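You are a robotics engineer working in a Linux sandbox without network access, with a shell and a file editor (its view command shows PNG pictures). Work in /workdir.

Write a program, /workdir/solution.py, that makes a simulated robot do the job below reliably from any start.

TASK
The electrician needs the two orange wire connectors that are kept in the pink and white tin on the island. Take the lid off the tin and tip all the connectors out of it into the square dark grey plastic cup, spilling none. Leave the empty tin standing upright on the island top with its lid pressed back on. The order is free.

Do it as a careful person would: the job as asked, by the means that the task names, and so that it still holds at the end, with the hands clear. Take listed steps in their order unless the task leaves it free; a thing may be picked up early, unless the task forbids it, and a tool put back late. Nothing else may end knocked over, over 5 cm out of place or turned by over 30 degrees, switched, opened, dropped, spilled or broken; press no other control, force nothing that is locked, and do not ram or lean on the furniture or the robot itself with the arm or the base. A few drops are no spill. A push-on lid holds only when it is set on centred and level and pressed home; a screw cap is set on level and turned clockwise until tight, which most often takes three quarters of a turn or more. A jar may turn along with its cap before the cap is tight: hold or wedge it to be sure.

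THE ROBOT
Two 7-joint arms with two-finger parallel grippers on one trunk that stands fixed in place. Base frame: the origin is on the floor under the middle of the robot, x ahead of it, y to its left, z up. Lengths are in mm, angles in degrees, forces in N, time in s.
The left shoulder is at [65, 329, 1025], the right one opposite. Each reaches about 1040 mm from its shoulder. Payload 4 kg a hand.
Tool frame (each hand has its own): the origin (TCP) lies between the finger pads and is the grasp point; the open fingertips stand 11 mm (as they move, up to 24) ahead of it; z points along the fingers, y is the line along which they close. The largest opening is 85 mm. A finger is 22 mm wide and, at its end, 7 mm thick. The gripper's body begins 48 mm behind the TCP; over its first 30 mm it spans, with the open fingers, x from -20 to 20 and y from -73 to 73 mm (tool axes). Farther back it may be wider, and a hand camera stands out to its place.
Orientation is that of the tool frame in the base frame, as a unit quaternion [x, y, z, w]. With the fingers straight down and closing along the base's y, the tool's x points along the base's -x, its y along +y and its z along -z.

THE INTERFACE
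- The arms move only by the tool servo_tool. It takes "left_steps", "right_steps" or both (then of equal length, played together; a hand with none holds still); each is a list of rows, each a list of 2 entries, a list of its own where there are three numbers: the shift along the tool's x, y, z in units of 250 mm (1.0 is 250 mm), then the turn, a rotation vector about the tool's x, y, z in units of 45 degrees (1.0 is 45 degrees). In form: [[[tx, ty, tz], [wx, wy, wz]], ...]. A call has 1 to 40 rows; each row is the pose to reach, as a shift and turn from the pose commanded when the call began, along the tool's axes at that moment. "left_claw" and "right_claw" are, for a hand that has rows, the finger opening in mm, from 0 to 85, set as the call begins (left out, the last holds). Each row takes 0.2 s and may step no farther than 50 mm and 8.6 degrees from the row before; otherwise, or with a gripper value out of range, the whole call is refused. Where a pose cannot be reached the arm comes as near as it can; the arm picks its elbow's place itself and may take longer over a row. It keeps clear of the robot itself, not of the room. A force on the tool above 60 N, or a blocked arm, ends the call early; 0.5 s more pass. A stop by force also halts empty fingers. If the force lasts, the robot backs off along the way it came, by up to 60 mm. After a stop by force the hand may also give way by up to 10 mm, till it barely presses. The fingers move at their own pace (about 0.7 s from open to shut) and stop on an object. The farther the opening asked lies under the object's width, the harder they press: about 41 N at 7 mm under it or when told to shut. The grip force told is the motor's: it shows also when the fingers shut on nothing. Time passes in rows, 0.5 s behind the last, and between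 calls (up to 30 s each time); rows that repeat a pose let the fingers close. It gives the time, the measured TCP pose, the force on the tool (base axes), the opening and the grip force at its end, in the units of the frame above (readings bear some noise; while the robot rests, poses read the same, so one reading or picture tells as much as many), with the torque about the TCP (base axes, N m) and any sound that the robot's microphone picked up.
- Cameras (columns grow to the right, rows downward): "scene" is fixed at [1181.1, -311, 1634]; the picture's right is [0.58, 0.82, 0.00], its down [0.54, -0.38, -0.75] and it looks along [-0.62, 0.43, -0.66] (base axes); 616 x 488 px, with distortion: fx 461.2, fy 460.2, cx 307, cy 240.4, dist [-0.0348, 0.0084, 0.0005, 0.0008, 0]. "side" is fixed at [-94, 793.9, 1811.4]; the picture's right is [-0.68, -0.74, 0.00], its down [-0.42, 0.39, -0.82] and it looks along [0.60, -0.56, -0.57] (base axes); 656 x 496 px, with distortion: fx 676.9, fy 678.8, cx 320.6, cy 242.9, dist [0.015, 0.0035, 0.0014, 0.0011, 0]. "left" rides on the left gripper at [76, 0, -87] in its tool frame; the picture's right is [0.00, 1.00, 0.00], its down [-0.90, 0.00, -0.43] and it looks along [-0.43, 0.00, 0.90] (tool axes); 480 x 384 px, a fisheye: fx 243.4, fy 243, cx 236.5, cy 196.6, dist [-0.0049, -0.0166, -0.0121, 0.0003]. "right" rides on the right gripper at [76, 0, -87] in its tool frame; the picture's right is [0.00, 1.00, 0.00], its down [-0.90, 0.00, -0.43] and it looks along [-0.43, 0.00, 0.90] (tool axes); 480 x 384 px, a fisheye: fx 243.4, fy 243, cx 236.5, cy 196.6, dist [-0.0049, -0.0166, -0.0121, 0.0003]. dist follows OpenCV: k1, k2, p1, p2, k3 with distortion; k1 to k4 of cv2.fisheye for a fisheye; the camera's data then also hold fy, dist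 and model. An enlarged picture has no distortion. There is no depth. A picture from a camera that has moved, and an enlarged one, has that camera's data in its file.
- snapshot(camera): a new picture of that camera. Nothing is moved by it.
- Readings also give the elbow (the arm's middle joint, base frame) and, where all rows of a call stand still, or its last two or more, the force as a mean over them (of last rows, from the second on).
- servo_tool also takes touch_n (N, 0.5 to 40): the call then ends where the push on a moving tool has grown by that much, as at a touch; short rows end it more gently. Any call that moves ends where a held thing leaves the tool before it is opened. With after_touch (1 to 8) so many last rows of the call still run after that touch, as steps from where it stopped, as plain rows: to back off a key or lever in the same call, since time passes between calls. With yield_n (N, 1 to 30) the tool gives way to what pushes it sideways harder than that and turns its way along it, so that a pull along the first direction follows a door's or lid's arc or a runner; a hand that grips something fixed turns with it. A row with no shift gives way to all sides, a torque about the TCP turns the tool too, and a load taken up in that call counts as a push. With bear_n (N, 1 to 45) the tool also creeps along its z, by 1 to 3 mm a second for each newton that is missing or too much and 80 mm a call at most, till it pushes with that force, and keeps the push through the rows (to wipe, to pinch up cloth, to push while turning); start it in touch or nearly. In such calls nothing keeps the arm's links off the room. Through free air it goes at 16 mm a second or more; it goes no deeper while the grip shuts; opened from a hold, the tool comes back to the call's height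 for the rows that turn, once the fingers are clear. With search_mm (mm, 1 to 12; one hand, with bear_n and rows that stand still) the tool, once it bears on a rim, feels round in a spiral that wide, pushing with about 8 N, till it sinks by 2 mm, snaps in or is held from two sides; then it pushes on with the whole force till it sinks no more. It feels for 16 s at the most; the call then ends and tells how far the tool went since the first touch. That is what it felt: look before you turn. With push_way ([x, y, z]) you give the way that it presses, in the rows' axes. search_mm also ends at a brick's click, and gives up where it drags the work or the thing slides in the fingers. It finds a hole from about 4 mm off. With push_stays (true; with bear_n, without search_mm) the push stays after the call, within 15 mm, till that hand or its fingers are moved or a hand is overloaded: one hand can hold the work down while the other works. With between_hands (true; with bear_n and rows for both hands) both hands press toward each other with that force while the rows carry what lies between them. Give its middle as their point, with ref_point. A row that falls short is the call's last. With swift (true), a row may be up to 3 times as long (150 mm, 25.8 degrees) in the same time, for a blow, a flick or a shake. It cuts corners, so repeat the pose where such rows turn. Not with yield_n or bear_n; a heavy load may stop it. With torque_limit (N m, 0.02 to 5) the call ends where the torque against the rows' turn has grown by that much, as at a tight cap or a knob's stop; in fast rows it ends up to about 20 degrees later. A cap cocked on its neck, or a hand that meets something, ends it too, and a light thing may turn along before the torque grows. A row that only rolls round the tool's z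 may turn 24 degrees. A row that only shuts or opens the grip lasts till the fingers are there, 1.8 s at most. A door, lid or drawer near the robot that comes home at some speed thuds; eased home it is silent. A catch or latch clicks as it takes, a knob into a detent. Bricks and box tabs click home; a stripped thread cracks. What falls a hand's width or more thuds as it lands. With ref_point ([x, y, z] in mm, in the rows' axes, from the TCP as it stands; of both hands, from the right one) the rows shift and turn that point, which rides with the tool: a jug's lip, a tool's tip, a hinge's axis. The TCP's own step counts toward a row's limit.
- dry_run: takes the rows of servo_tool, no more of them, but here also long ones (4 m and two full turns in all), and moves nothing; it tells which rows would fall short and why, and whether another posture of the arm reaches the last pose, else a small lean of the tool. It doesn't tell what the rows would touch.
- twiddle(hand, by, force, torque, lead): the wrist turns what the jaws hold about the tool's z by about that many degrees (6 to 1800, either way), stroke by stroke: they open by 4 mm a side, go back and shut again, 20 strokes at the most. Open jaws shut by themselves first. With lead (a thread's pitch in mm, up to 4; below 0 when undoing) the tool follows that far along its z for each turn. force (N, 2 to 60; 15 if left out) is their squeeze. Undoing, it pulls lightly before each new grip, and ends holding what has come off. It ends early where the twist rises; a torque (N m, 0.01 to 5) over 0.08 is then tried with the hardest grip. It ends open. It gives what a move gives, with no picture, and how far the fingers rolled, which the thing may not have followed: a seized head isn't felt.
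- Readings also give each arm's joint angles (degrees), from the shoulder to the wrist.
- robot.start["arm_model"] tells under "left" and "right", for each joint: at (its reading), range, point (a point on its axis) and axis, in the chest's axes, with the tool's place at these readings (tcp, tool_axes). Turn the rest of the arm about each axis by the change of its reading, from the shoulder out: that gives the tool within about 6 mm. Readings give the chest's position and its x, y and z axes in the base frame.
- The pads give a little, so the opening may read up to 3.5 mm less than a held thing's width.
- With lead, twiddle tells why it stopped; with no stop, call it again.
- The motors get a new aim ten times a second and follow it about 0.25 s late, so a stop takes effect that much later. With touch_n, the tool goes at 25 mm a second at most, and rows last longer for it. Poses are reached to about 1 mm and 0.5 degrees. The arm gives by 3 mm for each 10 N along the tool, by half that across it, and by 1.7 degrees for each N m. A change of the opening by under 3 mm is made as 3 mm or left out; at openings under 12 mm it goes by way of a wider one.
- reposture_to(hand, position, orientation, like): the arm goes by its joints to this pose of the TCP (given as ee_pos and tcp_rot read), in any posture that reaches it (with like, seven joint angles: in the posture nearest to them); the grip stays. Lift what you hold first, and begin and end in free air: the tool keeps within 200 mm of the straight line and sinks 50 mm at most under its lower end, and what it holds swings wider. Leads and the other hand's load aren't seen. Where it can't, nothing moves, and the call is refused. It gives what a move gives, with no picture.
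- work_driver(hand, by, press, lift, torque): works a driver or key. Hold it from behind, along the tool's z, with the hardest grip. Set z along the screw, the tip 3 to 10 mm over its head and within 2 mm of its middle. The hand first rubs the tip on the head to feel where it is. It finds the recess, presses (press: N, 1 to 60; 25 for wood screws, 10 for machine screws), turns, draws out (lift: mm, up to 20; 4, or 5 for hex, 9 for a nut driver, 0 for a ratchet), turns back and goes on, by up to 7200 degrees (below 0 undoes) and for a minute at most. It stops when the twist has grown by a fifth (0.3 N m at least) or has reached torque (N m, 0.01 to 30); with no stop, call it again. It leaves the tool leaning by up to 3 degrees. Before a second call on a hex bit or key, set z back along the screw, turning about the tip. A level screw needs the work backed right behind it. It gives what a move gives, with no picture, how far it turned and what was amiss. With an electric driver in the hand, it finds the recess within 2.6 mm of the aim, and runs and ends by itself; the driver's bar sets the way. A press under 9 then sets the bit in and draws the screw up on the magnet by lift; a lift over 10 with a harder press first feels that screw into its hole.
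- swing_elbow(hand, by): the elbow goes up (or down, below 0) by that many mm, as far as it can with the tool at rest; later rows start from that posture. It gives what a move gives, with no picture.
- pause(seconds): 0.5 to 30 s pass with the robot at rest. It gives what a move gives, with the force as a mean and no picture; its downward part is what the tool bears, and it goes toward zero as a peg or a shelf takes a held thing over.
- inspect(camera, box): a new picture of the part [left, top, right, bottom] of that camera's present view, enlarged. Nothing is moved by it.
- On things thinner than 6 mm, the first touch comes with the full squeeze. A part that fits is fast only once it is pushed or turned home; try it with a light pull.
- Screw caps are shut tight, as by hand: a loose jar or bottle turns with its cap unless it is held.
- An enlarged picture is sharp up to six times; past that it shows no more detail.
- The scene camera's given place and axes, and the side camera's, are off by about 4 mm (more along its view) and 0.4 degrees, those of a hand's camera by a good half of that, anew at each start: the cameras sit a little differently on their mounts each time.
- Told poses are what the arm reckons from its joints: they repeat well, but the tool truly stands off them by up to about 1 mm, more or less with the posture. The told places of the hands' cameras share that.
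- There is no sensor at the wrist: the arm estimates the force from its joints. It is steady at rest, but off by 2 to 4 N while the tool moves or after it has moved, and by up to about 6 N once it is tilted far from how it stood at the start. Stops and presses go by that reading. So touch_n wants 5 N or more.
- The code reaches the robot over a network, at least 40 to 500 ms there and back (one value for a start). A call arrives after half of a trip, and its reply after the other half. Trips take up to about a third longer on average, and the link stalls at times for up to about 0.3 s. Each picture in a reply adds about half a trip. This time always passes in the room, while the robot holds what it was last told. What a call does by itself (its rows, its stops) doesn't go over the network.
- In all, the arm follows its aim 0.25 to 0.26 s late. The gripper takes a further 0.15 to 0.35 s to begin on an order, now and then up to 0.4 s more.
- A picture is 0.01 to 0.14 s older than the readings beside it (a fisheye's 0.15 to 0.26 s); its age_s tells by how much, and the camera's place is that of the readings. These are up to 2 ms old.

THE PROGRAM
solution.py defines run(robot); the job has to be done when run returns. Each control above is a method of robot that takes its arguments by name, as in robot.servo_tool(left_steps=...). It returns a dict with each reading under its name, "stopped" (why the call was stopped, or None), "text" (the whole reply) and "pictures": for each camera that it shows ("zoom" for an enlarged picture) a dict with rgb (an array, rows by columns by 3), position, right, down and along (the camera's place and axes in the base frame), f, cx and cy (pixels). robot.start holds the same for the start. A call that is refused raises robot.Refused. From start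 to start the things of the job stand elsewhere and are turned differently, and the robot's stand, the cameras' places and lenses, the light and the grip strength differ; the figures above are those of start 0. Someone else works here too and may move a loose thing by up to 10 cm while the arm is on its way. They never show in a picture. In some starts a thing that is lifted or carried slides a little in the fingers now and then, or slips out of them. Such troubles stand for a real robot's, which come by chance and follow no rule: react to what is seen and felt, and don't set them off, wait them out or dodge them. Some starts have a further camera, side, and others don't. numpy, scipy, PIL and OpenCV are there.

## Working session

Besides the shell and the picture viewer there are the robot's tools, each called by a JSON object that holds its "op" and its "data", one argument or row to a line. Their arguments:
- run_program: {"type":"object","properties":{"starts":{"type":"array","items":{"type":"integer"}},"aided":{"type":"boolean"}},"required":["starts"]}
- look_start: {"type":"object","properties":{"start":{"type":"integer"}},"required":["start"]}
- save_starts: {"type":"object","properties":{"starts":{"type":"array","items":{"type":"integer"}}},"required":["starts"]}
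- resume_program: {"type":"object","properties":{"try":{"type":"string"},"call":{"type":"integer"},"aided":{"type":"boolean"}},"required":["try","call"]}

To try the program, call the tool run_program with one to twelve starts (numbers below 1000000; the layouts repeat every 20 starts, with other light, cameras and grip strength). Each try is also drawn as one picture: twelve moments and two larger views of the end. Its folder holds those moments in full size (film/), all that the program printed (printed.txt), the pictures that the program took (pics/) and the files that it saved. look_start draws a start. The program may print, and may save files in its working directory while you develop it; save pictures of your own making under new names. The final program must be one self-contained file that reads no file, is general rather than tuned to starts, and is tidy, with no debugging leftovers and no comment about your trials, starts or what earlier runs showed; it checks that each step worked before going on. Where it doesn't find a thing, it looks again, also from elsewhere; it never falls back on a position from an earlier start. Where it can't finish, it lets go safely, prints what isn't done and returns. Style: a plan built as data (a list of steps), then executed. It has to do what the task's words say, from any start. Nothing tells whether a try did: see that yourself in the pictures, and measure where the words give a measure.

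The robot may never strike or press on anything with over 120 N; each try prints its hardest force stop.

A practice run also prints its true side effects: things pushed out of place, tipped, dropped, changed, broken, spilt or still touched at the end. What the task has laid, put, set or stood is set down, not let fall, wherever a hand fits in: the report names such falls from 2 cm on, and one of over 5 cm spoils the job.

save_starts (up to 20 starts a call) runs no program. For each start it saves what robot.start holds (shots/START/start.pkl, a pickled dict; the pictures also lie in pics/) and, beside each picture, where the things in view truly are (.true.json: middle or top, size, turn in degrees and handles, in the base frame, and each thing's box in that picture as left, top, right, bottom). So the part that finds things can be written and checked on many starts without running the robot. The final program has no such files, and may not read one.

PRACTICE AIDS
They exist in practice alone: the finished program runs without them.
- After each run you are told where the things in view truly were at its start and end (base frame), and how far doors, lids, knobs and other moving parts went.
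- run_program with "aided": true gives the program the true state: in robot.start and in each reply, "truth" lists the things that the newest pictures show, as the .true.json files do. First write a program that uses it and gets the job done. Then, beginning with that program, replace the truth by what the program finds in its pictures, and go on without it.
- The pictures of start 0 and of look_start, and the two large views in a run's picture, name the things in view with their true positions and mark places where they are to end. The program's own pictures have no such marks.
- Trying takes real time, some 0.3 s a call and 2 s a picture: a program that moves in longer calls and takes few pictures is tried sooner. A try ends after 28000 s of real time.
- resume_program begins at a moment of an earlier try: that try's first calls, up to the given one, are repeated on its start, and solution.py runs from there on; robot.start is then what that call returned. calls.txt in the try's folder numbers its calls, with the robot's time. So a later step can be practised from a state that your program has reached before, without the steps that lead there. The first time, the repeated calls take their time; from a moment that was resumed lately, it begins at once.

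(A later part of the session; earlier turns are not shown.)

```bash
cd /workdir && cat src/1_geometry.py src/2_outlines.py
```

```text
"""Empty the wire connectors from the lidded tin into the square cup and shut the tin again.

One hand (the helper) steadies the tin while the other (the worker) pulls the lid off and lays
it down. The worker then pours, stands the tin back, sets the lid on and presses it home.
Lengths are in mm, angles in degrees (joint vectors in radians), forces in N.
"""
from collections import Counter, namedtuple
from itertools import product

import cv2
import numpy as np
from scipy import ndimage
from scipy.spatial import cKDTree
from scipy.spatial.transform import Rotation

# Sizes of the furniture and of the things of the job.
ISLAND_TOP = 890.0
TIN_WIDTH, TIN_HEIGHT = 74.0, 113.0
LABEL_MIDDLE = 48.0  # above the tin's foot
LID_WIDTH, LID_HEIGHT = 82.0, 18.0
LID_SEAT = 98.0  # from the tin's foot to the lower edge of the shut lid
CUP_WIDTH, CUP_HEIGHT = 110.0, 85.0
CORNER = 14.0  # the least radius of their upright edges

# The hand: its camera's place, and balls (x, y, z, radius) that cover it, in the tool frame.
OPEN = 85.0
SHUT_FINGERTIP = 24.0  # ahead of the tool's origin
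CAMERA_PLACE = np.array([76.0, 0.0, -87.0])
HAND_BALLS = np.array(
    [(0, side * y, z, r) for side in (-1, 1)
     for y, z, r in ((48, 2, 12), (51, -18, 14), (57, -40, 21), (52, -75, 21))]
    + [(0, 0, -72, 26)] + [(0, 0, z, 39) for z in (-115, -155, -195, -235, -275)]
    + [(-42, 0, -93, 18), (-42, 0, -112, 18), (81, 0, -100, 20), (60, -25, -152, 22), (60, 25, -152, 22)],
    float)
LID_BALLS = [(x, y, 2, 14) for x in (-27, 27) for y in (-27, 0, 27)]  # these cover the gripped lid
LINK_RADIUS = 50.0

UP = np.array([0.0, 0.0, 1.0])


class Trouble(Exception):
    """A step did not work."""


# ---------------------------------------------------------------------------- geometry

def heading(azimuth):
    return np.array([np.cos(np.radians(azimuth)), np.sin(np.radians(azimuth)), 0.0])


def azimuth_of(vector):
    return float(np.degrees(np.arctan2(vector[1], vector[0])))


def turning(axis, angle):
    return Rotation.from_rotvec(np.radians(angle) * np.asarray(axis, float)).as_matrix()


def flat_distance(a, b):
    return float(np.hypot(a[0] - b[0], a[1] - b[1]))


def hand_axes(azimuth, dip):
    """Tool axes with the fingers `dip` under the level, closing level, the camera on top."""
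    ahead, c, s = heading(azimuth), np.cos(np.radians(dip)), np.sin(np.radians(dip))
    x, z = s * ahead + c * UP, c * ahead - s * UP
    return np.column_stack([x, np.cross(z, x), z])


class Pose:
    """A place `p` and axes `R`. A thing's pose is that of the middle of its underside."""

    def __init__(self, p, R=None):
        self.p = np.array(p, float)
        self.R = np.eye(3) if R is None else R

    def __matmul__(self, other):
        return Pose(self.p + self.R @ other.p, self.R @ other.R)

    @property
    def inverse(self):
        return Pose(-self.R.T @ self.p, self.R.T)

    @property
    def yaw(self):
        return azimuth_of(self.R[:, 0])

    @property
    def leans(self):
        return self.R[2, 2] < np.cos(np.radians(4))

    def carry(self, points):
        return np.asarray(points, float) @ self.R.T + self.p

    def shifted(self, shift):
        return Pose(self.p + shift, self.R)

    def nudged(self, change):
        """Shifted along and turned about its own axes by the six numbers of `change`."""
        return self @ Pose(change[:3], Rotation.from_rotvec(change[3:], degrees=True).as_matrix())

    def raised(self, height):
        return self.shifted(height * UP)

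    def spun(self, angle):
        return Pose(self.p, self.R @ turning(UP, angle))

    def gap_to(self, other):
        """Distance and angle to another pose."""
        turn = Rotation.from_matrix(self.R.T @ other.R)
        return float(np.linalg.norm(other.p - self.p)), float(np.degrees(turn.magnitude()))


ORIGIN = Pose(np.zeros(3))


def standing(x, y, yaw=0.0, z=ISLAND_TOP):
    return Pose((x, y, z), turning(UP, yaw))


def lying(x, y, mouth):
    """The pose of the tin on its side: the middle of its label at `x`, `y`, its mouth toward that azimuth."""
    return standing(x, y, mouth) @ Pose((-LABEL_MIDDLE, 0, TIN_WIDTH / 2), turning((0, 1, 0), 90))


def subdivide(poses, step, turn):
    """The path through `poses`, without the first, in pieces of at most `step` and `turn`."""
    path = []
    for a, b in zip(poses, poses[1:]):
        distance, angle = a.gap_to(b)
        count = max(1, int(np.ceil(max(distance / step, angle / turn))))
        swing = Rotation.from_matrix(a.R.T @ b.R).as_rotvec()
        path += [Pose(a.p + (b.p - a.p) * s, a.R @ Rotation.from_rotvec(swing * s).as_matrix())
                 for s in np.arange(1, count + 1) / count]
    return path


def simplified(path):
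    """`path` without the poses that lie too close to the one before them."""
    kept = [path[0]]
    for pose, following in zip(path[1:], path[2:]):
        distance, angle = kept[-1].gap_to(following)
        if distance > 38 or angle > 7:
            kept.append(pose)
    return kept[1:] + [path[-1]]


def rounded_square(half, corner, z):
    """Points round a level square with rounded corners, and the outward direction at each."""
    flat, ring = half - corner, []
    for side in (0, 90, 180, 270):
        out, along = heading(side), heading(side + 90)
        ring += [(half * out + s * along, out) for s in np.linspace(-flat, flat, 11)]
        ring += [(flat * (out + along) + corner * heading(side + a), heading(side + a)) for a in (18, 36, 54, 72)]
    points, outward = np.moveaxis(np.array(ring), 1, 0)
    return points + z * UP, outward


# ---------------------------------------------------------------------------- arm model

class ArmModel:
    """Kinematics of one arm, for choosing grips and postures before moving."""

    def __init__(self, start, hand):
        model = start["arm_model"][hand]
        chest = Pose(start["chest position"], np.array(start["chest axes"]).T)
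        self.zero = np.radians(model["at"])
        self.low, self.high = np.radians(model["range"]).T
        self.points = chest.carry(model["point"])
        axes = np.array(model["axis"]) @ chest.R.T
        self.axes = axes / np.linalg.norm(axes, axis=1, keepdims=True)
        self.cross = np.array([np.cross(np.eye(3), axis) for axis in self.axes])
        self.tool = chest @ Pose(model["tcp"], Rotation.from_matrix(np.array(model["tool_axes"]).T).as_matrix())
        self.shoulder = self.points[1]

    def forward(self, q):
        """The tool's pose, and each joint's place and axis."""
        change = (q - self.zero)[:, None, None]
        turns = np.eye(3) + np.sin(change) * self.cross + (1 - np.cos(change)) * (self.cross @ self.cross)
        R, shift = np.eye(3), np.zeros(3)
        points, axes = np.empty((7, 3)), np.empty((7, 3))
        for i in range(7):
            points[i], axes[i] = R @ self.points[i] + shift, R @ self.axes[i]
            R = R @ turns[i]
            shift = points[i] - R @ self.points[i]
        return Pose(shift, R) @ self.tool, points, axes

    def solve(self, pose, q, rounds=15, easing=0):
        """Joints near `q` that reach `pose`, or None. The first `easing` rounds also relax the posture."""
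        for k in range(rounds):
            tool, points, axes = self.forward(q)
            error = np.r_[(pose.p - tool.p) / 300, Rotation.from_matrix(pose.R @ tool.R.T).as_rotvec()]
            if k >= easing and np.abs(error).max() < 2e-3:
                return q
            jacobian = np.vstack([np.cross(axes, tool.p - points).T / 300, axes.T])
            inverse = jacobian.T @ np.linalg.inv(jacobian @ jacobian.T + 2e-3 * np.eye(6))
            change = inverse @ error
            if k < easing:
                relax = -0.15 * ((2 * q - self.low - self.high) / (self.high - self.low)) ** 5
                relax[2] -= 0.5 * q[2]
                change += relax - inverse @ (jacobian @ relax)
            q = np.clip(q + change * min(1.0, 0.4 / np.abs(change).max()), self.low, self.high)
        return None

    def postures(self, pose):
        """The different elbow-up postures that reach `pose`."""
        wrist = pose.carry((0, 0, -310)) - self.shoulder
        if np.linalg.norm(wrist) > 735:
            return []
        facing = np.radians(azimuth_of(wrist)) * np.sign(self.axes[0, 2])
        found = []
        for twist, bend, roll in product((-1.0, 1.0), (-1.0, 1.0), (-1.5, 1.5)):
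            q = self.solve(pose, np.array([facing, 0.6, 0.0, 1.4, twist, bend, roll]), 45, 25)
            if q is not None and abs(q[2]) < 1.3 and all(np.abs(q - other).max() > 0.6 for other in found):
                found.append(q)
        return found

    def follow(self, poses, q):
        """The joints along a path that begins in posture `q`, or None if it is out of reach."""
        track = []
        for pose in poses:
            q = self.solve(pose, q)
            if q is None:
                return None
            track.append(q)
        return np.array(track)

    def lifted(self, q, height):
        """`q` with the arm swung up at the shoulder till the tool is at `height`, or as far as it goes."""
        pitch = np.radians(2) * np.eye(7)[1]
        while self.forward(q)[0].p[2] < height:
            higher = max(q + pitch, q - pitch, key=lambda other: self.forward(other)[0].p[2])
            if self.forward(higher)[0].p[2] < self.forward(q)[0].p[2] + 1:
                break
            q = higher
        return q

    def sweep(self, postures):
        """The tool's poses as the joints go evenly through `postures`, without the first."""
        poses = []
        for a, b in zip(postures, postures[1:]):
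            count = int(np.ceil(np.degrees(np.abs(b - a).max()) / 3))
            poses += [self.forward(q)[0] for q in np.linspace(a, b, count + 1)[1:]]
        return poses

    def strain(self, track):
        """A cost that grows as a track comes near the ends of the joints' ranges."""
        margin = np.degrees(np.minimum(track - self.low, self.high - track)).min(axis=0)
        wanted = np.array([125, 20, 20, 12, 40, 15, 30])  # the first keeps the arm from crossing the chest
        stretched = max(0.0, 1 - np.degrees(track[:, 3].min()) / 35)
        return float(10 * np.sum(np.maximum(0, 1 - margin / wanted) ** 2) + 10 * stretched ** 2)

    def balls(self, track, load=()):
        """Balls that cover the arm, the hand and its `load` in all postures of a track."""
        hand, covered = np.vstack([HAND_BALLS, *load]), []
        for q in track:
            tool, points, _ = self.forward(q)
            links = np.vstack([np.linspace(points[5], points[3], 6), np.linspace(points[3], points[1], 6)[1:]])
            covered += [np.c_[tool.carry(hand[:, :3]), hand[:, 3]], np.c_[links, np.full(len(links), LINK_RADIUS)]]
        return np.vstack(covered)


def ball_gap(a, b):
    """The smallest gap between two sets of balls."""
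    return float((np.linalg.norm(a[:, None, :3] - b[:, :3], axis=2) - a[:, 3:] - b[:, 3]).min())


# ---------------------------------------------------------------------------- outlines in pictures

def project(camera, points):
    """The pixels of points; NaN for those that the lens does not take in."""
    axes = np.array([camera["right"], camera["down"], camera["along"]])
    x, y, z = np.moveaxis((np.asarray(points, float) - camera["position"]) @ axes.T, -1, 0)
    spread = np.maximum(np.hypot(x, y), 1e-6)
    angle = np.arctan2(spread, z)
    angle = np.where(angle < 1.02, angle, np.nan)
    k = camera.get("dist", np.zeros(5))
    if camera.get("model") == "fisheye":
        radius = angle * np.polyval([k[3], k[2], k[1], k[0], 1], angle ** 2)
    else:
        radius = np.tan(angle) * np.polyval([k[4], k[1], k[0], 1], np.tan(angle) ** 2)
    return np.stack([camera["cx"] + camera["f"] * radius * x / spread,
                     camera["cy"] + camera.get("fy", camera["f"]) * radius * y / spread], axis=-1)


def sample(image, camera, points):
    """The values of `image`, made from the picture of `camera`, at points; NaN out of view."""
    pixels = np.nan_to_num(project(camera, points), nan=-9).astype(np.float32)
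    values = cv2.remap(np.float32(image), pixels.reshape(-1, pixels.shape[-2], 2), None, cv2.INTER_LINEAR,
                       borderMode=cv2.BORDER_CONSTANT, borderValue=(np.nan,) * 3)
    return values.reshape(pixels.shape[:-1] + image.shape[2:])


def pinkness(picture):
    """How pink each pixel is. Narrow highlights take the value of what lies on both their sides."""
    rgb = picture["rgb"].astype(np.float32)
    pink = rgb @ np.array([1, -2, 1], np.float32) / 60
    size = 2 * int(picture["f"] / 40) + 1
    lack = cv2.morphologyEx(pink, cv2.MORPH_BLACKHAT, np.ones((size, size)))
    return np.minimum(1.2, pink + lack * np.clip((rgb[..., 0] - 150) / 50, 0, 1))


def pink_hulls(picture):
    """1 within the hull of each pink patch, so that the white panels count as part of the label."""
    hulls = np.zeros(picture["rgb"].shape[:2], np.float32)
    for patch in cv2.findContours(np.uint8(pinkness(picture) > 0.3), cv2.RETR_EXTERNAL, cv2.CHAIN_APPROX_SIMPLE)[0]:
        cv2.fillConvexPoly(hulls, cv2.convexHull(patch), 1.0)
    return hulls


def darkness(picture):
    return -picture["rgb"].astype(np.float32).mean(axis=2) / 80


class Shape:
    """A square thing. `rings` (half width, corner radius, height) can make up its outline.

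    `cue` turns a picture into values that fall by about 1 across the outline, going outward.
    The thing counts as seen where the share `least` of its outline is found.
    """

    def __init__(self, name, width, height, cue, least, rings, aspect=1.0):
        self.name, self.width, self.height, self.cue, self.least = name, width, height, cue, least
        self.rings = np.array([rounded_square(*ring)[0] for ring in rings]) * (1, aspect, 1)
        self.outward = rounded_square(*rings[0])[1]

    def distances(self, pose, points):
        """How far points are from the thing, as it stands at `pose`."""
        local = pose.inverse.carry(points)
        beside = np.linalg.norm(np.maximum(np.abs(local[:, :2]) - self.width / 2 + CORNER, 0), axis=1) - CORNER
        return np.hypot(np.maximum(beside, 0), np.maximum(local[:, 2] - self.height, 0))

    def outline(self, pose, camera):
        """The points, in the thing's frame, that `camera` sees on its outline."""
        rays = self.rings - pose.inverse.carry(camera["position"])
        slope = np.sum(rays * self.outward, axis=2) / np.abs(rays[..., 2])
        return self.rings[slope.argmax(axis=0), np.arange(len(self.outward))]


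LID_RINGS = [(37.0, 14.5, 17.5), (37.9, 15.2, 16.3), (39.3, 17.0, 2.3)]
LID = Shape("lid", LID_WIDTH, LID_HEIGHT, pinkness, 0.7, LID_RINGS)
SHUT_TIN = Shape("shut tin", LID_WIDTH, LID_SEAT + LID_HEIGHT, pinkness, 0.75,
                 [(half, corner, LID_SEAT + z) for half, corner, z in LID_RINGS])
OPEN_TIN = Shape("open tin", TIN_WIDTH, TIN_HEIGHT, darkness, 0.68, [(35.6, 14.4, 112.5)])
FALLEN_TIN = Shape("fallen tin", TIN_HEIGHT, TIN_WIDTH, pink_hulls, 0.5, [(44.0, 2.0, 68.0)], 0.8)
CUP = Shape("cup", CUP_WIDTH, CUP_HEIGHT, darkness, 0.55, [(55.1, 15.0, CUP_HEIGHT), (42.0, 12.0, 2.0)], 0.956)

Sighting = namedtuple("Sighting", "shape pose quality")
STANDING = np.array([50.0, 50.0, 3.0, 0.1, 0.1, 50.0])  # how far a fit may stray, along and about each axis
LEANING = np.array([50.0, 50.0, 6.0, 10.0, 10.0, 50.0])
GRIPPED = np.array([50.0, 2.0, 50.0, 0.4, 3.0, 0.5])


def grid(*axes):
    return np.stack(np.meshgrid(*axes, indexing="ij"), axis=-1).astype(float)


def steps(reach, step):
    return np.arange(-(reach // step), reach // step + 1) * step


def falling_edges(profiles, offsets):
    """Where along `offsets` each profile falls most steeply, and by how much it falls there."""
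    falls = -ndimage.gaussian_filter1d(np.nan_to_num(np.diff(profiles, axis=-1)), 1.5, axis=-1)
    near = np.abs(np.arange(falls.shape[-1]) - falls.argmax(axis=-1)[..., None]) <= 4
    falls = np.maximum(falls, 0) * near
    middles = (offsets[1:] + offsets[:-1]) / 2
    return falls ** 2 @ middles / (np.sum(falls ** 2, axis=-1) + 1e-9), falls.sum(axis=-1)


def fit_outline(picture, image, shape, start, leeway):
    """Move `shape` from `start` till its outline lies on the edges of the cue `image`.

    The quality of the sighting is the share of the outline that finds its edge.
    """
    change = np.zeros(6)
    pixel = np.linalg.norm(start.carry(shape.height * UP) - picture["position"]) / picture["f"]
    for window in (5.0, 4.0, 2.5, 1.5, 1.5):
        pose = start.nudged(change)
        points, outward = shape.outline(pose, picture), shape.outward
        offsets = steps(window + 2 * pixel, pixel / 2)
        found, strength = falling_edges(
            sample(image, picture, pose.carry(points[:, None] + offsets[:, None] * outward[:, None])), offsets)
        # Each edge point gives a plane through the camera, in which the outline's point should lie.
        eye = pose.inverse.carry(picture["position"])
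        normals = np.cross(np.cross(UP, outward), points + found[:, None] * outward - eye)
        normals /= np.sum(normals * outward, axis=1, keepdims=True)
        jacobian = np.c_[normals, np.radians(np.cross(points, normals))]
        weights, step = np.clip(strength / 0.4, 0, 1) ** 2, np.zeros(6)
        for scale in np.geomspace(window, 0.2 * window + 0.3 * pixel, 4):
            trust = weights / (1 + ((found - jacobian @ step) / scale) ** 2) ** 2
            step = np.linalg.solve(jacobian.T * trust @ jacobian + np.diag(leeway ** -2),
                                   jacobian.T * trust @ found - change * leeway ** -2)
        change = change + step
    on_edge = (np.abs(found - jacobian @ step) < 0.6 + 0.7 * pixel) & (strength > 0.2)
    return Sighting(shape, start.nudged(change), float(on_edge.mean()))


def seek(picture, shape, poses, shifts, leeway):
    """The likeliest sightings of `shape` among `poses`, each moved by each of the grid of `shifts`."""
    image = shape.cue(picture)
    band = 0.75 * np.linalg.norm(shifts[1, 0] - shifts[0, 0])
    scores = []
    for pose in poses:
        points = shape.outline(pose, picture)[::2]
        inside, outside = (sample(image, picture, shifts[:, :, None] + pose.carry(points + by * shape.outward[::2]))
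                           for by in (-band, band))
        scores.append(np.nan_to_num(np.clip(inside - outside, -0.3, 0.7)).mean(axis=2))
    scores = np.array(scores)
    peaks = np.argwhere(scores == ndimage.maximum_filter(scores, 5))
    peaks = peaks[np.argsort(-scores[tuple(peaks.T)])[:4]]
    return [fit_outline(picture, image, shape, poses[k].shifted(shifts[i, j]), leeway) for k, i, j in peaks]


def seek_standing(picture, shape, guess, reach):
    step = np.clip(reach / 25, 3, 8)
    shifts = grid(steps(reach, step), steps(reach, step), [0])[:, :, 0]
    sightings = seek(picture, shape, [guess.spun(angle) for angle in np.arange(-90, 90, 7.5)], shifts, STANDING)
    return max(sightings, key=lambda sighting: sighting.quality)


def seek_gripped(picture, shape, guess):
    """A gripped thing can only slide and swing between the pads, which face its y axis."""
    shifts = grid(steps(14, 2.0), [0], steps(min(50, 0.6 * shape.height), 2.0))[:, 0] @ guess.R.T
    middle = Pose(shape.height / 2 * UP)
    poses = [guess @ middle.nudged(np.array([0, 0, 0, 0, swing, 0])) @ middle.inverse for swing in steps(12, 4.0)]
    sightings = seek(picture, shape, poses, shifts, GRIPPED)
    sightings.append(fit_outline(picture, shape.cue(picture), shape, guess, GRIPPED))
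    return max(sightings, key=lambda sighting: sighting.quality - sum(guess.gap_to(sighting.pose)) / 120)


def pad_offset(pictures, tool):
    """How far off the middle, along the tool's y, the camera sees the open pads.

    The brightest of several pictures shows them against a light ground. `tool` goes with the last.
    """
    image = np.min([darkness(picture) for picture in pictures], axis=0)
    offsets, signs = steps(7, 0.25), np.array([1, -1])
    pads = [grid([-11], sign * (OPEN / 2 + 1 - offsets), np.arange(-12, 5))[0].swapaxes(0, 1) for sign in signs]
    inward, strength = falling_edges(sample(image, pictures[-1], tool.carry(pads)).mean(axis=1), offsets)
    clear = strength > 0.8
    return float(np.mean((-signs * inward)[clear])) if clear.any() else 0.0
```

```bash
cd /workdir && cat src/2_scene.py src/3_rig.py src/4_room.py
```

```text
# ---------------------------------------------------------------------------- the island as a whole

def pink_places(pictures):
    """Where the shut tin may stand, the likeliest first: lid-sized pink patches at the lid's height."""
    cell = 6.0
    places = grid(np.arange(200, 1150, cell), np.arange(-900, 900, cell), [ISLAND_TOP + SHUT_TIN.height])[:, :, 0]
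    score = np.zeros(places.shape[:2])
    for picture in pictures:
        red, green, _ = np.moveaxis(picture["rgb"].astype(np.float32), -1, 0)
        pink = np.clip(3 * pinkness(picture) - 0.7, 0, 1) * (green > 0.3 * red)
        patch = np.nan_to_num(sample(pink.astype(np.float32), picture, places))
        score += np.maximum(0, ndimage.uniform_filter(patch, 11) - 0.7 * ndimage.uniform_filter(patch, 27))
    peaks = np.argwhere((score == ndimage.maximum_filter(score, 21)) & (score > 0.2))
    return [standing(*places[i, j, :2]) for i, j in peaks[np.argsort(-score[tuple(peaks.T)])[:3]]]


def island_grid(middle, reach, cell):
    return grid(middle[0] + steps(reach, cell), middle[1] + steps(reach, cell), [ISLAND_TOP])[:, :, 0]


def without_hand(pictures):
    """The pictures' colours, NaN where they show the hand itself, which is dark in them all."""
    dark = np.max([picture["rgb"].mean(axis=2) for picture in pictures], axis=0) < 60
    hand = ndimage.binary_dilation(ndimage.binary_fill_holes(dark), iterations=5)
    return [dict(picture, rgb=np.where(hand[..., None], np.float32("nan"), picture["rgb"])) for picture in pictures]


def without_strays(points, radius, neighbours):
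    return points[cKDTree(points).query_ball_point(points, radius, return_length=True) >= neighbours]


def raised_points(pictures):
    """Points on the edges of what stands on the island, from pictures taken close together.

    Each bit of the first picture gets the height at which the other pictures agree with it best.
    """
    eye = pictures[0]["position"]
    ground = island_grid(eye, 560, 2.8)

    def detail(picture, height):
        level = ground + (eye - ground) * height / (eye[2] - ISLAND_TOP)
        view = np.sqrt(sample(picture["rgb"], picture, level))
        return view - cv2.GaussianBlur(view, (7, 7), 2.5)

    def summed(values):
        return cv2.sepFilter2D(np.abs(values).sum(axis=2), -1, np.ones(5) / 5, np.ones(5) / 5)

    first = detail(pictures[0], 0)
    heights = np.r_[-300, -150, -80, -40, -20, np.arange(-7, Room.TALLEST, 7.0)]
    mismatch = np.array([np.max([summed(first - detail(other, height)) for other in pictures[1:]], axis=0)
                         for height in heights])
    mismatch = np.nan_to_num(mismatch / (summed(first) + 0.15), nan=9)
    best, least = heights[mismatch.argmin(axis=0)], mismatch.min(axis=0)
    rival = np.where(np.abs(heights[:, None, None] - best) > 30, mismatch, 9).min(axis=0)
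    in_all_views = mismatch[heights == 0][0] < 9
    found = (best > 12) & (summed(first) > 0.5) & (least < 0.55) & (rival > 1.5 * least) & in_all_views
    return without_strays((ground + (eye - ground) * best[..., None] / (eye[2] - ISLAND_TOP))[found], 10.0, 20)


def bare_places(pictures, middle):
    """Places with room for the lid: well inside the even, light surface that surrounds `middle`."""
    cell = 4.0
    ground = island_grid(middle, 440, cell)
    near = np.linalg.norm(ground[..., :2] - middle[:2], axis=2) < 170
    clearance = np.zeros(ground.shape[:2])
    for picture in pictures:
        view = np.log(cv2.GaussianBlur(sample(picture["rgb"], picture, ground), (7, 7), 1.2) + 8)
        slope = np.hypot(*np.gradient(view, axis=(0, 1))).max(axis=2)
        even = np.nan_to_num(slope, nan=1) < 0.035
        if np.sum(even & near) > 500:
            shade = view - np.median(view[even & near], axis=0)
            patches, _ = ndimage.label(even & (shade.min(axis=2) > -0.35) & (np.ptp(shade, axis=2) < 0.25))
            surface = patches == np.bincount(patches[near], minlength=2)[1:].argmax() + 1
            clearance = np.maximum(clearance, cell * ndimage.distance_transform_edt(np.pad(surface, 1))[1:-1, 1:-1])
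    return ground[::6, ::6][clearance[::6, ::6] > 0.75 * LID_WIDTH]


def fallen_pose(picture, label):
    """The pose of the tin that lies with its `label` there. The pink is paler toward the mouth."""
    top = grid(steps(44, 1.0), steps(30, 1.0), [TIN_WIDTH])[:, :, 0]
    pink = sample(pinkness(picture), picture, label.carry(top)) > 0.8
    red, _, blue = sample(picture["rgb"], picture, label.carry(top))[pink].T
    return lying(*label.p[:2], label.yaw + (0 if np.cov(top[pink, 0], blue / red)[0, 1] > 0 else 180))


def orange_share(picture, shape, pose):
    """The share of the mouth of an open thing through which something orange is seen."""
    across = steps(0.4 * shape.width, 1.0)
    mouth = pose.carry(grid(across, across, [shape.height])[:, :, 0])
    red, green, blue = np.moveaxis(np.nan_to_num(sample(picture["rgb"], picture, mouth)), -1, 0)
    return float(np.mean((red > 1.5 * green + 8) & (green > blue - 3)))


# ---------------------------------------------------------------------------- moving the robot

class Rig:
    """The robot's controls in terms of poses in the base frame."""

    def __init__(self, robot):
        self.robot = robot
        self.readings = robot.start
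        self.arms = {hand: ArmModel(robot.start, hand) for hand in ("left", "right")}
        self.sounds = []

    def call(self, control, **arguments):
        try:
            reply = getattr(self.robot, control)(**arguments)
        except self.robot.Refused as refusal:
            raise Trouble(f"{control} was refused: {refusal}") from None
        if "left_ee_pos" in reply:
            self.readings = reply
        self.sounds += [sound.strip() for sound in str(reply.get("heard") or "").split(",") if sound.strip()]
        return reply

    def pose(self, hand):
        return Pose(self.readings[f"{hand}_ee_pos"], Rotation.from_quat(self.readings[f"{hand}_tcp_rot"]).as_matrix())

    def joints(self, hand):
        return np.radians(self.readings[f"{hand}_joint angles"])

    def balls(self, hand):
        return self.arms[hand].balls([self.joints(hand)])

    def opening(self, hand):
        return self.readings[f"{hand}_gripper_width"]

    def holds(self, hand, width):
        return self.readings[f"{hand}_finger_force"] > 8 and abs(self.opening(hand) - width + 0.5) < 2.5

    def last_heard(self, *sounds):
        return next((sound for sound in reversed(self.sounds) if sound in sounds), None)

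    def moment(self, hand):
        return np.array(self.readings[f"{hand}_moment"])

    def picture(self, camera):
        return self.call("snapshot", camera=camera)["pictures"][camera]

    def rows(self, hand, path):
        back = self.pose(hand).inverse
        steps = [back @ pose for pose in path]
        return [[(step.p / 250).tolist(), (Rotation.from_matrix(step.R).as_rotvec(degrees=True) / 45).tolist()]
                for step in steps]

    def glide(self, hand, poses, step=40.0, turn=7.5, **options):
        """Move through `poses`; returns why the hand was stopped, or None."""
        poses, tries = list(poses), 2
        while poses:
            here = self.pose(hand)
            path = subdivide([here] + poses, step, turn)
            count = 1
            while count < min(39, len(path)) and here.gap_to(path[count])[1] < 160:
                count += 1
            rows = self.rows(hand, path[:count] + [path[count - 1]])
            stopped = self.call("servo_tool", **{f"{hand}_steps": rows}, **options)["stopped"]
            if stopped:
                return stopped
            distance, angle = self.pose(hand).gap_to(path[count - 1])
            poses = path[count:]
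            if distance > 30 or angle > 8 or (distance > 5 or angle > 3) and not tries:
                return f"the {hand} hand fell short by {distance:.0f} mm and {angle:.0f} degrees"
            if distance > 5 or angle > 3:
                poses, tries = path[count - 1:], tries - 1
        return None

    def move(self, hand, poses, **options):
        stopped = self.glide(hand, poses, **options)
        if stopped:
            raise Trouble(stopped)

    def feel(self, hand, *poses, force=6.0, step=3.0):
        """Creep through `poses`; tells whether something was touched on the way."""
        stopped = self.glide(hand, poses, step=step, turn=step, touch_n=force)
        if stopped and "force" not in stopped:
            raise Trouble(stopped)
        return bool(stopped)

    def stay(self, hand, rows, **options):
        return self.call("servo_tool", **{f"{hand}_steps": [[[0, 0, 0], [0, 0, 0]]] * rows}, **options)

    def jaws(self, hand, opening):
        self.stay(hand, 5, **{f"{hand}_claw": opening})

    def lift_elbow(self, hand):
        """The elbow drifts sideways as the hand moves; this puts it back on top."""
        if abs(self.joints(hand)[2]) > 0.25:
            self.call("swing_elbow", hand=hand, by=250)

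    def reposture(self, hand, q):
        pose = self.arms[hand].forward(q)[0]
        stopped = self.call("reposture_to", hand=hand, position=pose.p.tolist(), like=np.degrees(q).tolist(),
                            orientation=Rotation.from_matrix(pose.R).as_quat().tolist())["stopped"]
        if stopped:
            raise Trouble(stopped)


class Eyes:
    """Measurements with a hand's camera."""

    def __init__(self, rig, hand):
        self.rig, self.hand = rig, hand
        self.offset = np.zeros(3)  # how far the camera's told place is off, in the tool frame

    def corrected(self, picture):
        return dict(picture, position=picture["position"] - self.rig.pose(self.hand).R @ self.offset)

    def picture(self):
        return self.corrected(self.rig.picture(self.hand))

    def close_up(self, picture, points):
        """A new, enlarged picture of the part of `picture` that shows `points`."""
        pixels = project(picture, points)
        size = np.array(picture["rgb"].shape[1::-1])
        low = np.clip(np.nanmin(pixels, axis=0) - 12, 0, size - 40)
        high = np.clip(np.nanmax(pixels, axis=0) + 12, low + 40, size)
        box = [int(value) for value in (*low, *high)]
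        return self.corrected(self.rig.call("inspect", camera=self.hand, box=box)["pictures"]["zoom"])

    def locate(self, shapes, guess, reach, least=None):
        """A sighting of the first of `shapes` that is found standing within `reach` of `guess`, or None."""
        picture = self.picture()
        for shape in shapes:
            sighting = seek_standing(picture, shape, guess, reach)
            if shape.cue is pinkness and sighting.quality > 0.4:
                zoom = self.close_up(picture, sighting.pose.carry(shape.rings.reshape(-1, 3)))
                sighting = fit_outline(zoom, pinkness(zoom), shape, sighting.pose, STANDING)
                cocked = fit_outline(zoom, pinkness(zoom), shape, sighting.pose, LEANING)
                sighting = cocked if cocked.pose.leans else sighting
            if sighting.quality >= (least or shape.least):
                return sighting
        return None

    def in_hand(self, shape, grip):
        """The pose of a gripped thing in the tool frame, if it is found near `grip`."""
        tool = self.rig.pose(self.hand)
        sighting = seek_gripped(self.picture(), shape, tool @ grip)
        return tool.inverse @ sighting.pose if sighting.quality >= 0.55 else None


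# ---------------------------------------------------------------------------- keeping clear

class Room:
    """The island top and what stands on it, apart from the things of the job."""

    CELL, REACH, TALLEST = 6.0, 520.0, 260.0

    def __init__(self, middle, points=()):
        """`points` lie on the edges of things; each stands for a stump, somewhat taller for safety."""
        self.corner = np.array([middle[0] - self.REACH, middle[1] - self.REACH, ISLAND_TOP])
        side, layers = int(2 * self.REACH / self.CELL), int(self.TALLEST / self.CELL)
        heights = np.zeros((side, side))
        for x, y, z in np.reshape(points, (-1, 3)) - self.corner:
            i, j = int(round(x / self.CELL)), int(round(y / self.CELL))
            if 0 <= i < side and 0 <= j < side:
                heights[i, j] = max(heights[i, j], 1.15 * z)
        tips = heights.copy()
        for radius in (1, 2, 3):
            disc = cv2.getStructuringElement(cv2.MORPH_ELLIPSE, (2 * radius + 1, 2 * radius + 1))
            heights = np.maximum(heights, cv2.dilate(tips, disc) - 15 * (radius - 1))
        free = np.arange(layers) * self.CELL >= heights[..., None]
        free[0, 0, 0] = False
        self.field = ndimage.distance_transform_edt(free) * self.CELL

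    def gap(self, balls, things=(), floor=ISLAND_TOP):
        """The smallest gap between `balls` and the room, the `floor` or `things`, each a pose and a shape."""
        centres, radii = balls[:, :3], balls[:, 3]
        cells = (centres - self.corner) / self.CELL
        above = np.maximum(0, cells[:, 2] - self.field.shape[2] + 1) * self.CELL
        distances = ndimage.map_coordinates(self.field, cells.T, order=1, mode="nearest") + above
        distances = np.minimum(distances, centres[:, 2] - floor)
        for pose, shape in things:
            distances = np.minimum(distances, shape.distances(pose, centres))
        return float((distances - radii).min())


def crowding(gap, wanted=35.0):
    """A cost that grows as a gap shrinks. The shapes are drawn large, so a slight overlap is not ruled out."""
    return 20 * max(0.0, 1 - gap / wanted) ** 2 + 3 * max(0.0, -gap) if gap > -15 else np.inf


def cost_of(option):
    return option[0]


def cheapest(options, lack):
    """What follows the cost in the best of `options`. If none can be done, `lack` is the trouble."""
    cost, *choice = min(options, key=cost_of, default=[np.inf])
    if np.isinf(cost):
        raise Trouble(lack)
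    return choice


def tin_balls(poses):
    corners = np.array([(x, y, z) for x in (-17, 17) for y in (-17, 17) for z in (20, 56, 93)], float)
    centres = np.vstack([pose.carry(corners) for pose in poses])
    return np.c_[centres, np.full(len(centres), 27.0)]


# ---------------------------------------------------------------------------- grips and the pour

HIGH = ISLAND_TOP + 310  # height of the tool for changing an arm's posture
SURVEY_HEIGHT, LOOK_HEIGHT = 440.0, 320.0  # of the camera above the island
HOLD_DIP = 15.0
POUR_TILT = 140.0
SIGHT_HEIGHT = 248.0  # of the camera above the island, for measuring the tin past the held lid
LID_GRIP_HEIGHT = 11.0  # of the tool above the lid's lower edge


def side_grip(tin, azimuth, dip):
    """The tool's pose round the tin's waist, with the palm clear of the wall and the wrist of the island."""
    steeper = abs(dip) - HOLD_DIP
    set_back, height = 5 + 0.4 * steeper, 56 - 1.5 * min(0.0, steeper)
    return Pose(tin.p + height * UP - set_back * heading(azimuth), hand_axes(azimuth, dip))


def lid_grip(lid, azimuth):
    return Pose(lid.p + LID_GRIP_HEIGHT * UP, hand_axes(azimuth, 90))


def nearest_face(thing, azimuth):
    """The azimuth square to one of a square thing's sides that lies nearest to `azimuth`."""
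    return azimuth + (thing.yaw - azimuth + 45) % 90 - 45


def quarter_turns(thing):
    return [thing.spun(angle) for angle in (0, 90, 180, 270)]


def upright(sighting, azimuth=0.0):
    """The pose on the island of a thing under its sighted top, its x along the side nearest to `azimuth`."""
    top = sighting.pose.carry((sighting.shape.height - LID_HEIGHT / 2) * UP)
    return standing(*top[:2], nearest_face(sighting.pose, azimuth))


def eye_over(point, azimuth, dip=90.0):
    """The tool's pose that puts its camera at `point`."""
    axes = hand_axes(azimuth, dip)
    return Pose(point - axes @ CAMERA_PLACE, axes)


def hooking_lid(seat, toward):
    """The lid's poses as it is hooked over the rim's corner nearest `toward`, drawn against it and levelled."""
    outward = heading(nearest_face(seat, azimuth_of(toward - seat.p) - 45) + 45)
    poses = []
    for aside, height, tilt in ((3.5, 26, 10), (3.5, 11.5, 10), (-3.5, 11.5, 10), (-3.5, 11.5, 0), (-2.5, 7, 0)):
        R = turning(np.cross(UP, outward), tilt)
        poses.append(Pose(seat.p + (48 + aside) * outward + height * UP - 48 * R @ outward, R @ seat.R))
    return poses


def pouring_tin(cup, grip, azimuth, side, tilt):
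    """The tin's pose when tipped by `tilt` over a corner of its mouth, that corner over the cup.

    `grip` is the tool's pose in the tin's frame, whose x points away from the hand. The hand
    keeps pointing along `azimuth`; `side` (1 or -1) picks the corner on its left or right.
    """
    outward = heading(45 * side)
    R = turning(np.cross(UP, outward), tilt)
    spin = turning(UP, azimuth - azimuth_of(R @ grip.R[:, 2]))
    spout = 48 * outward + TIN_HEIGHT * UP
    clearance = np.interp(tilt, [0, 60, 100], [45, 32, 22]) + max(0.0, TIN_HEIGHT * np.cos(np.radians(tilt)))
    target = cup.p + (CUP_HEIGHT + clearance) * UP - 15 * spin @ outward
    return Pose(target - spin @ R @ spout, spin @ R)
```

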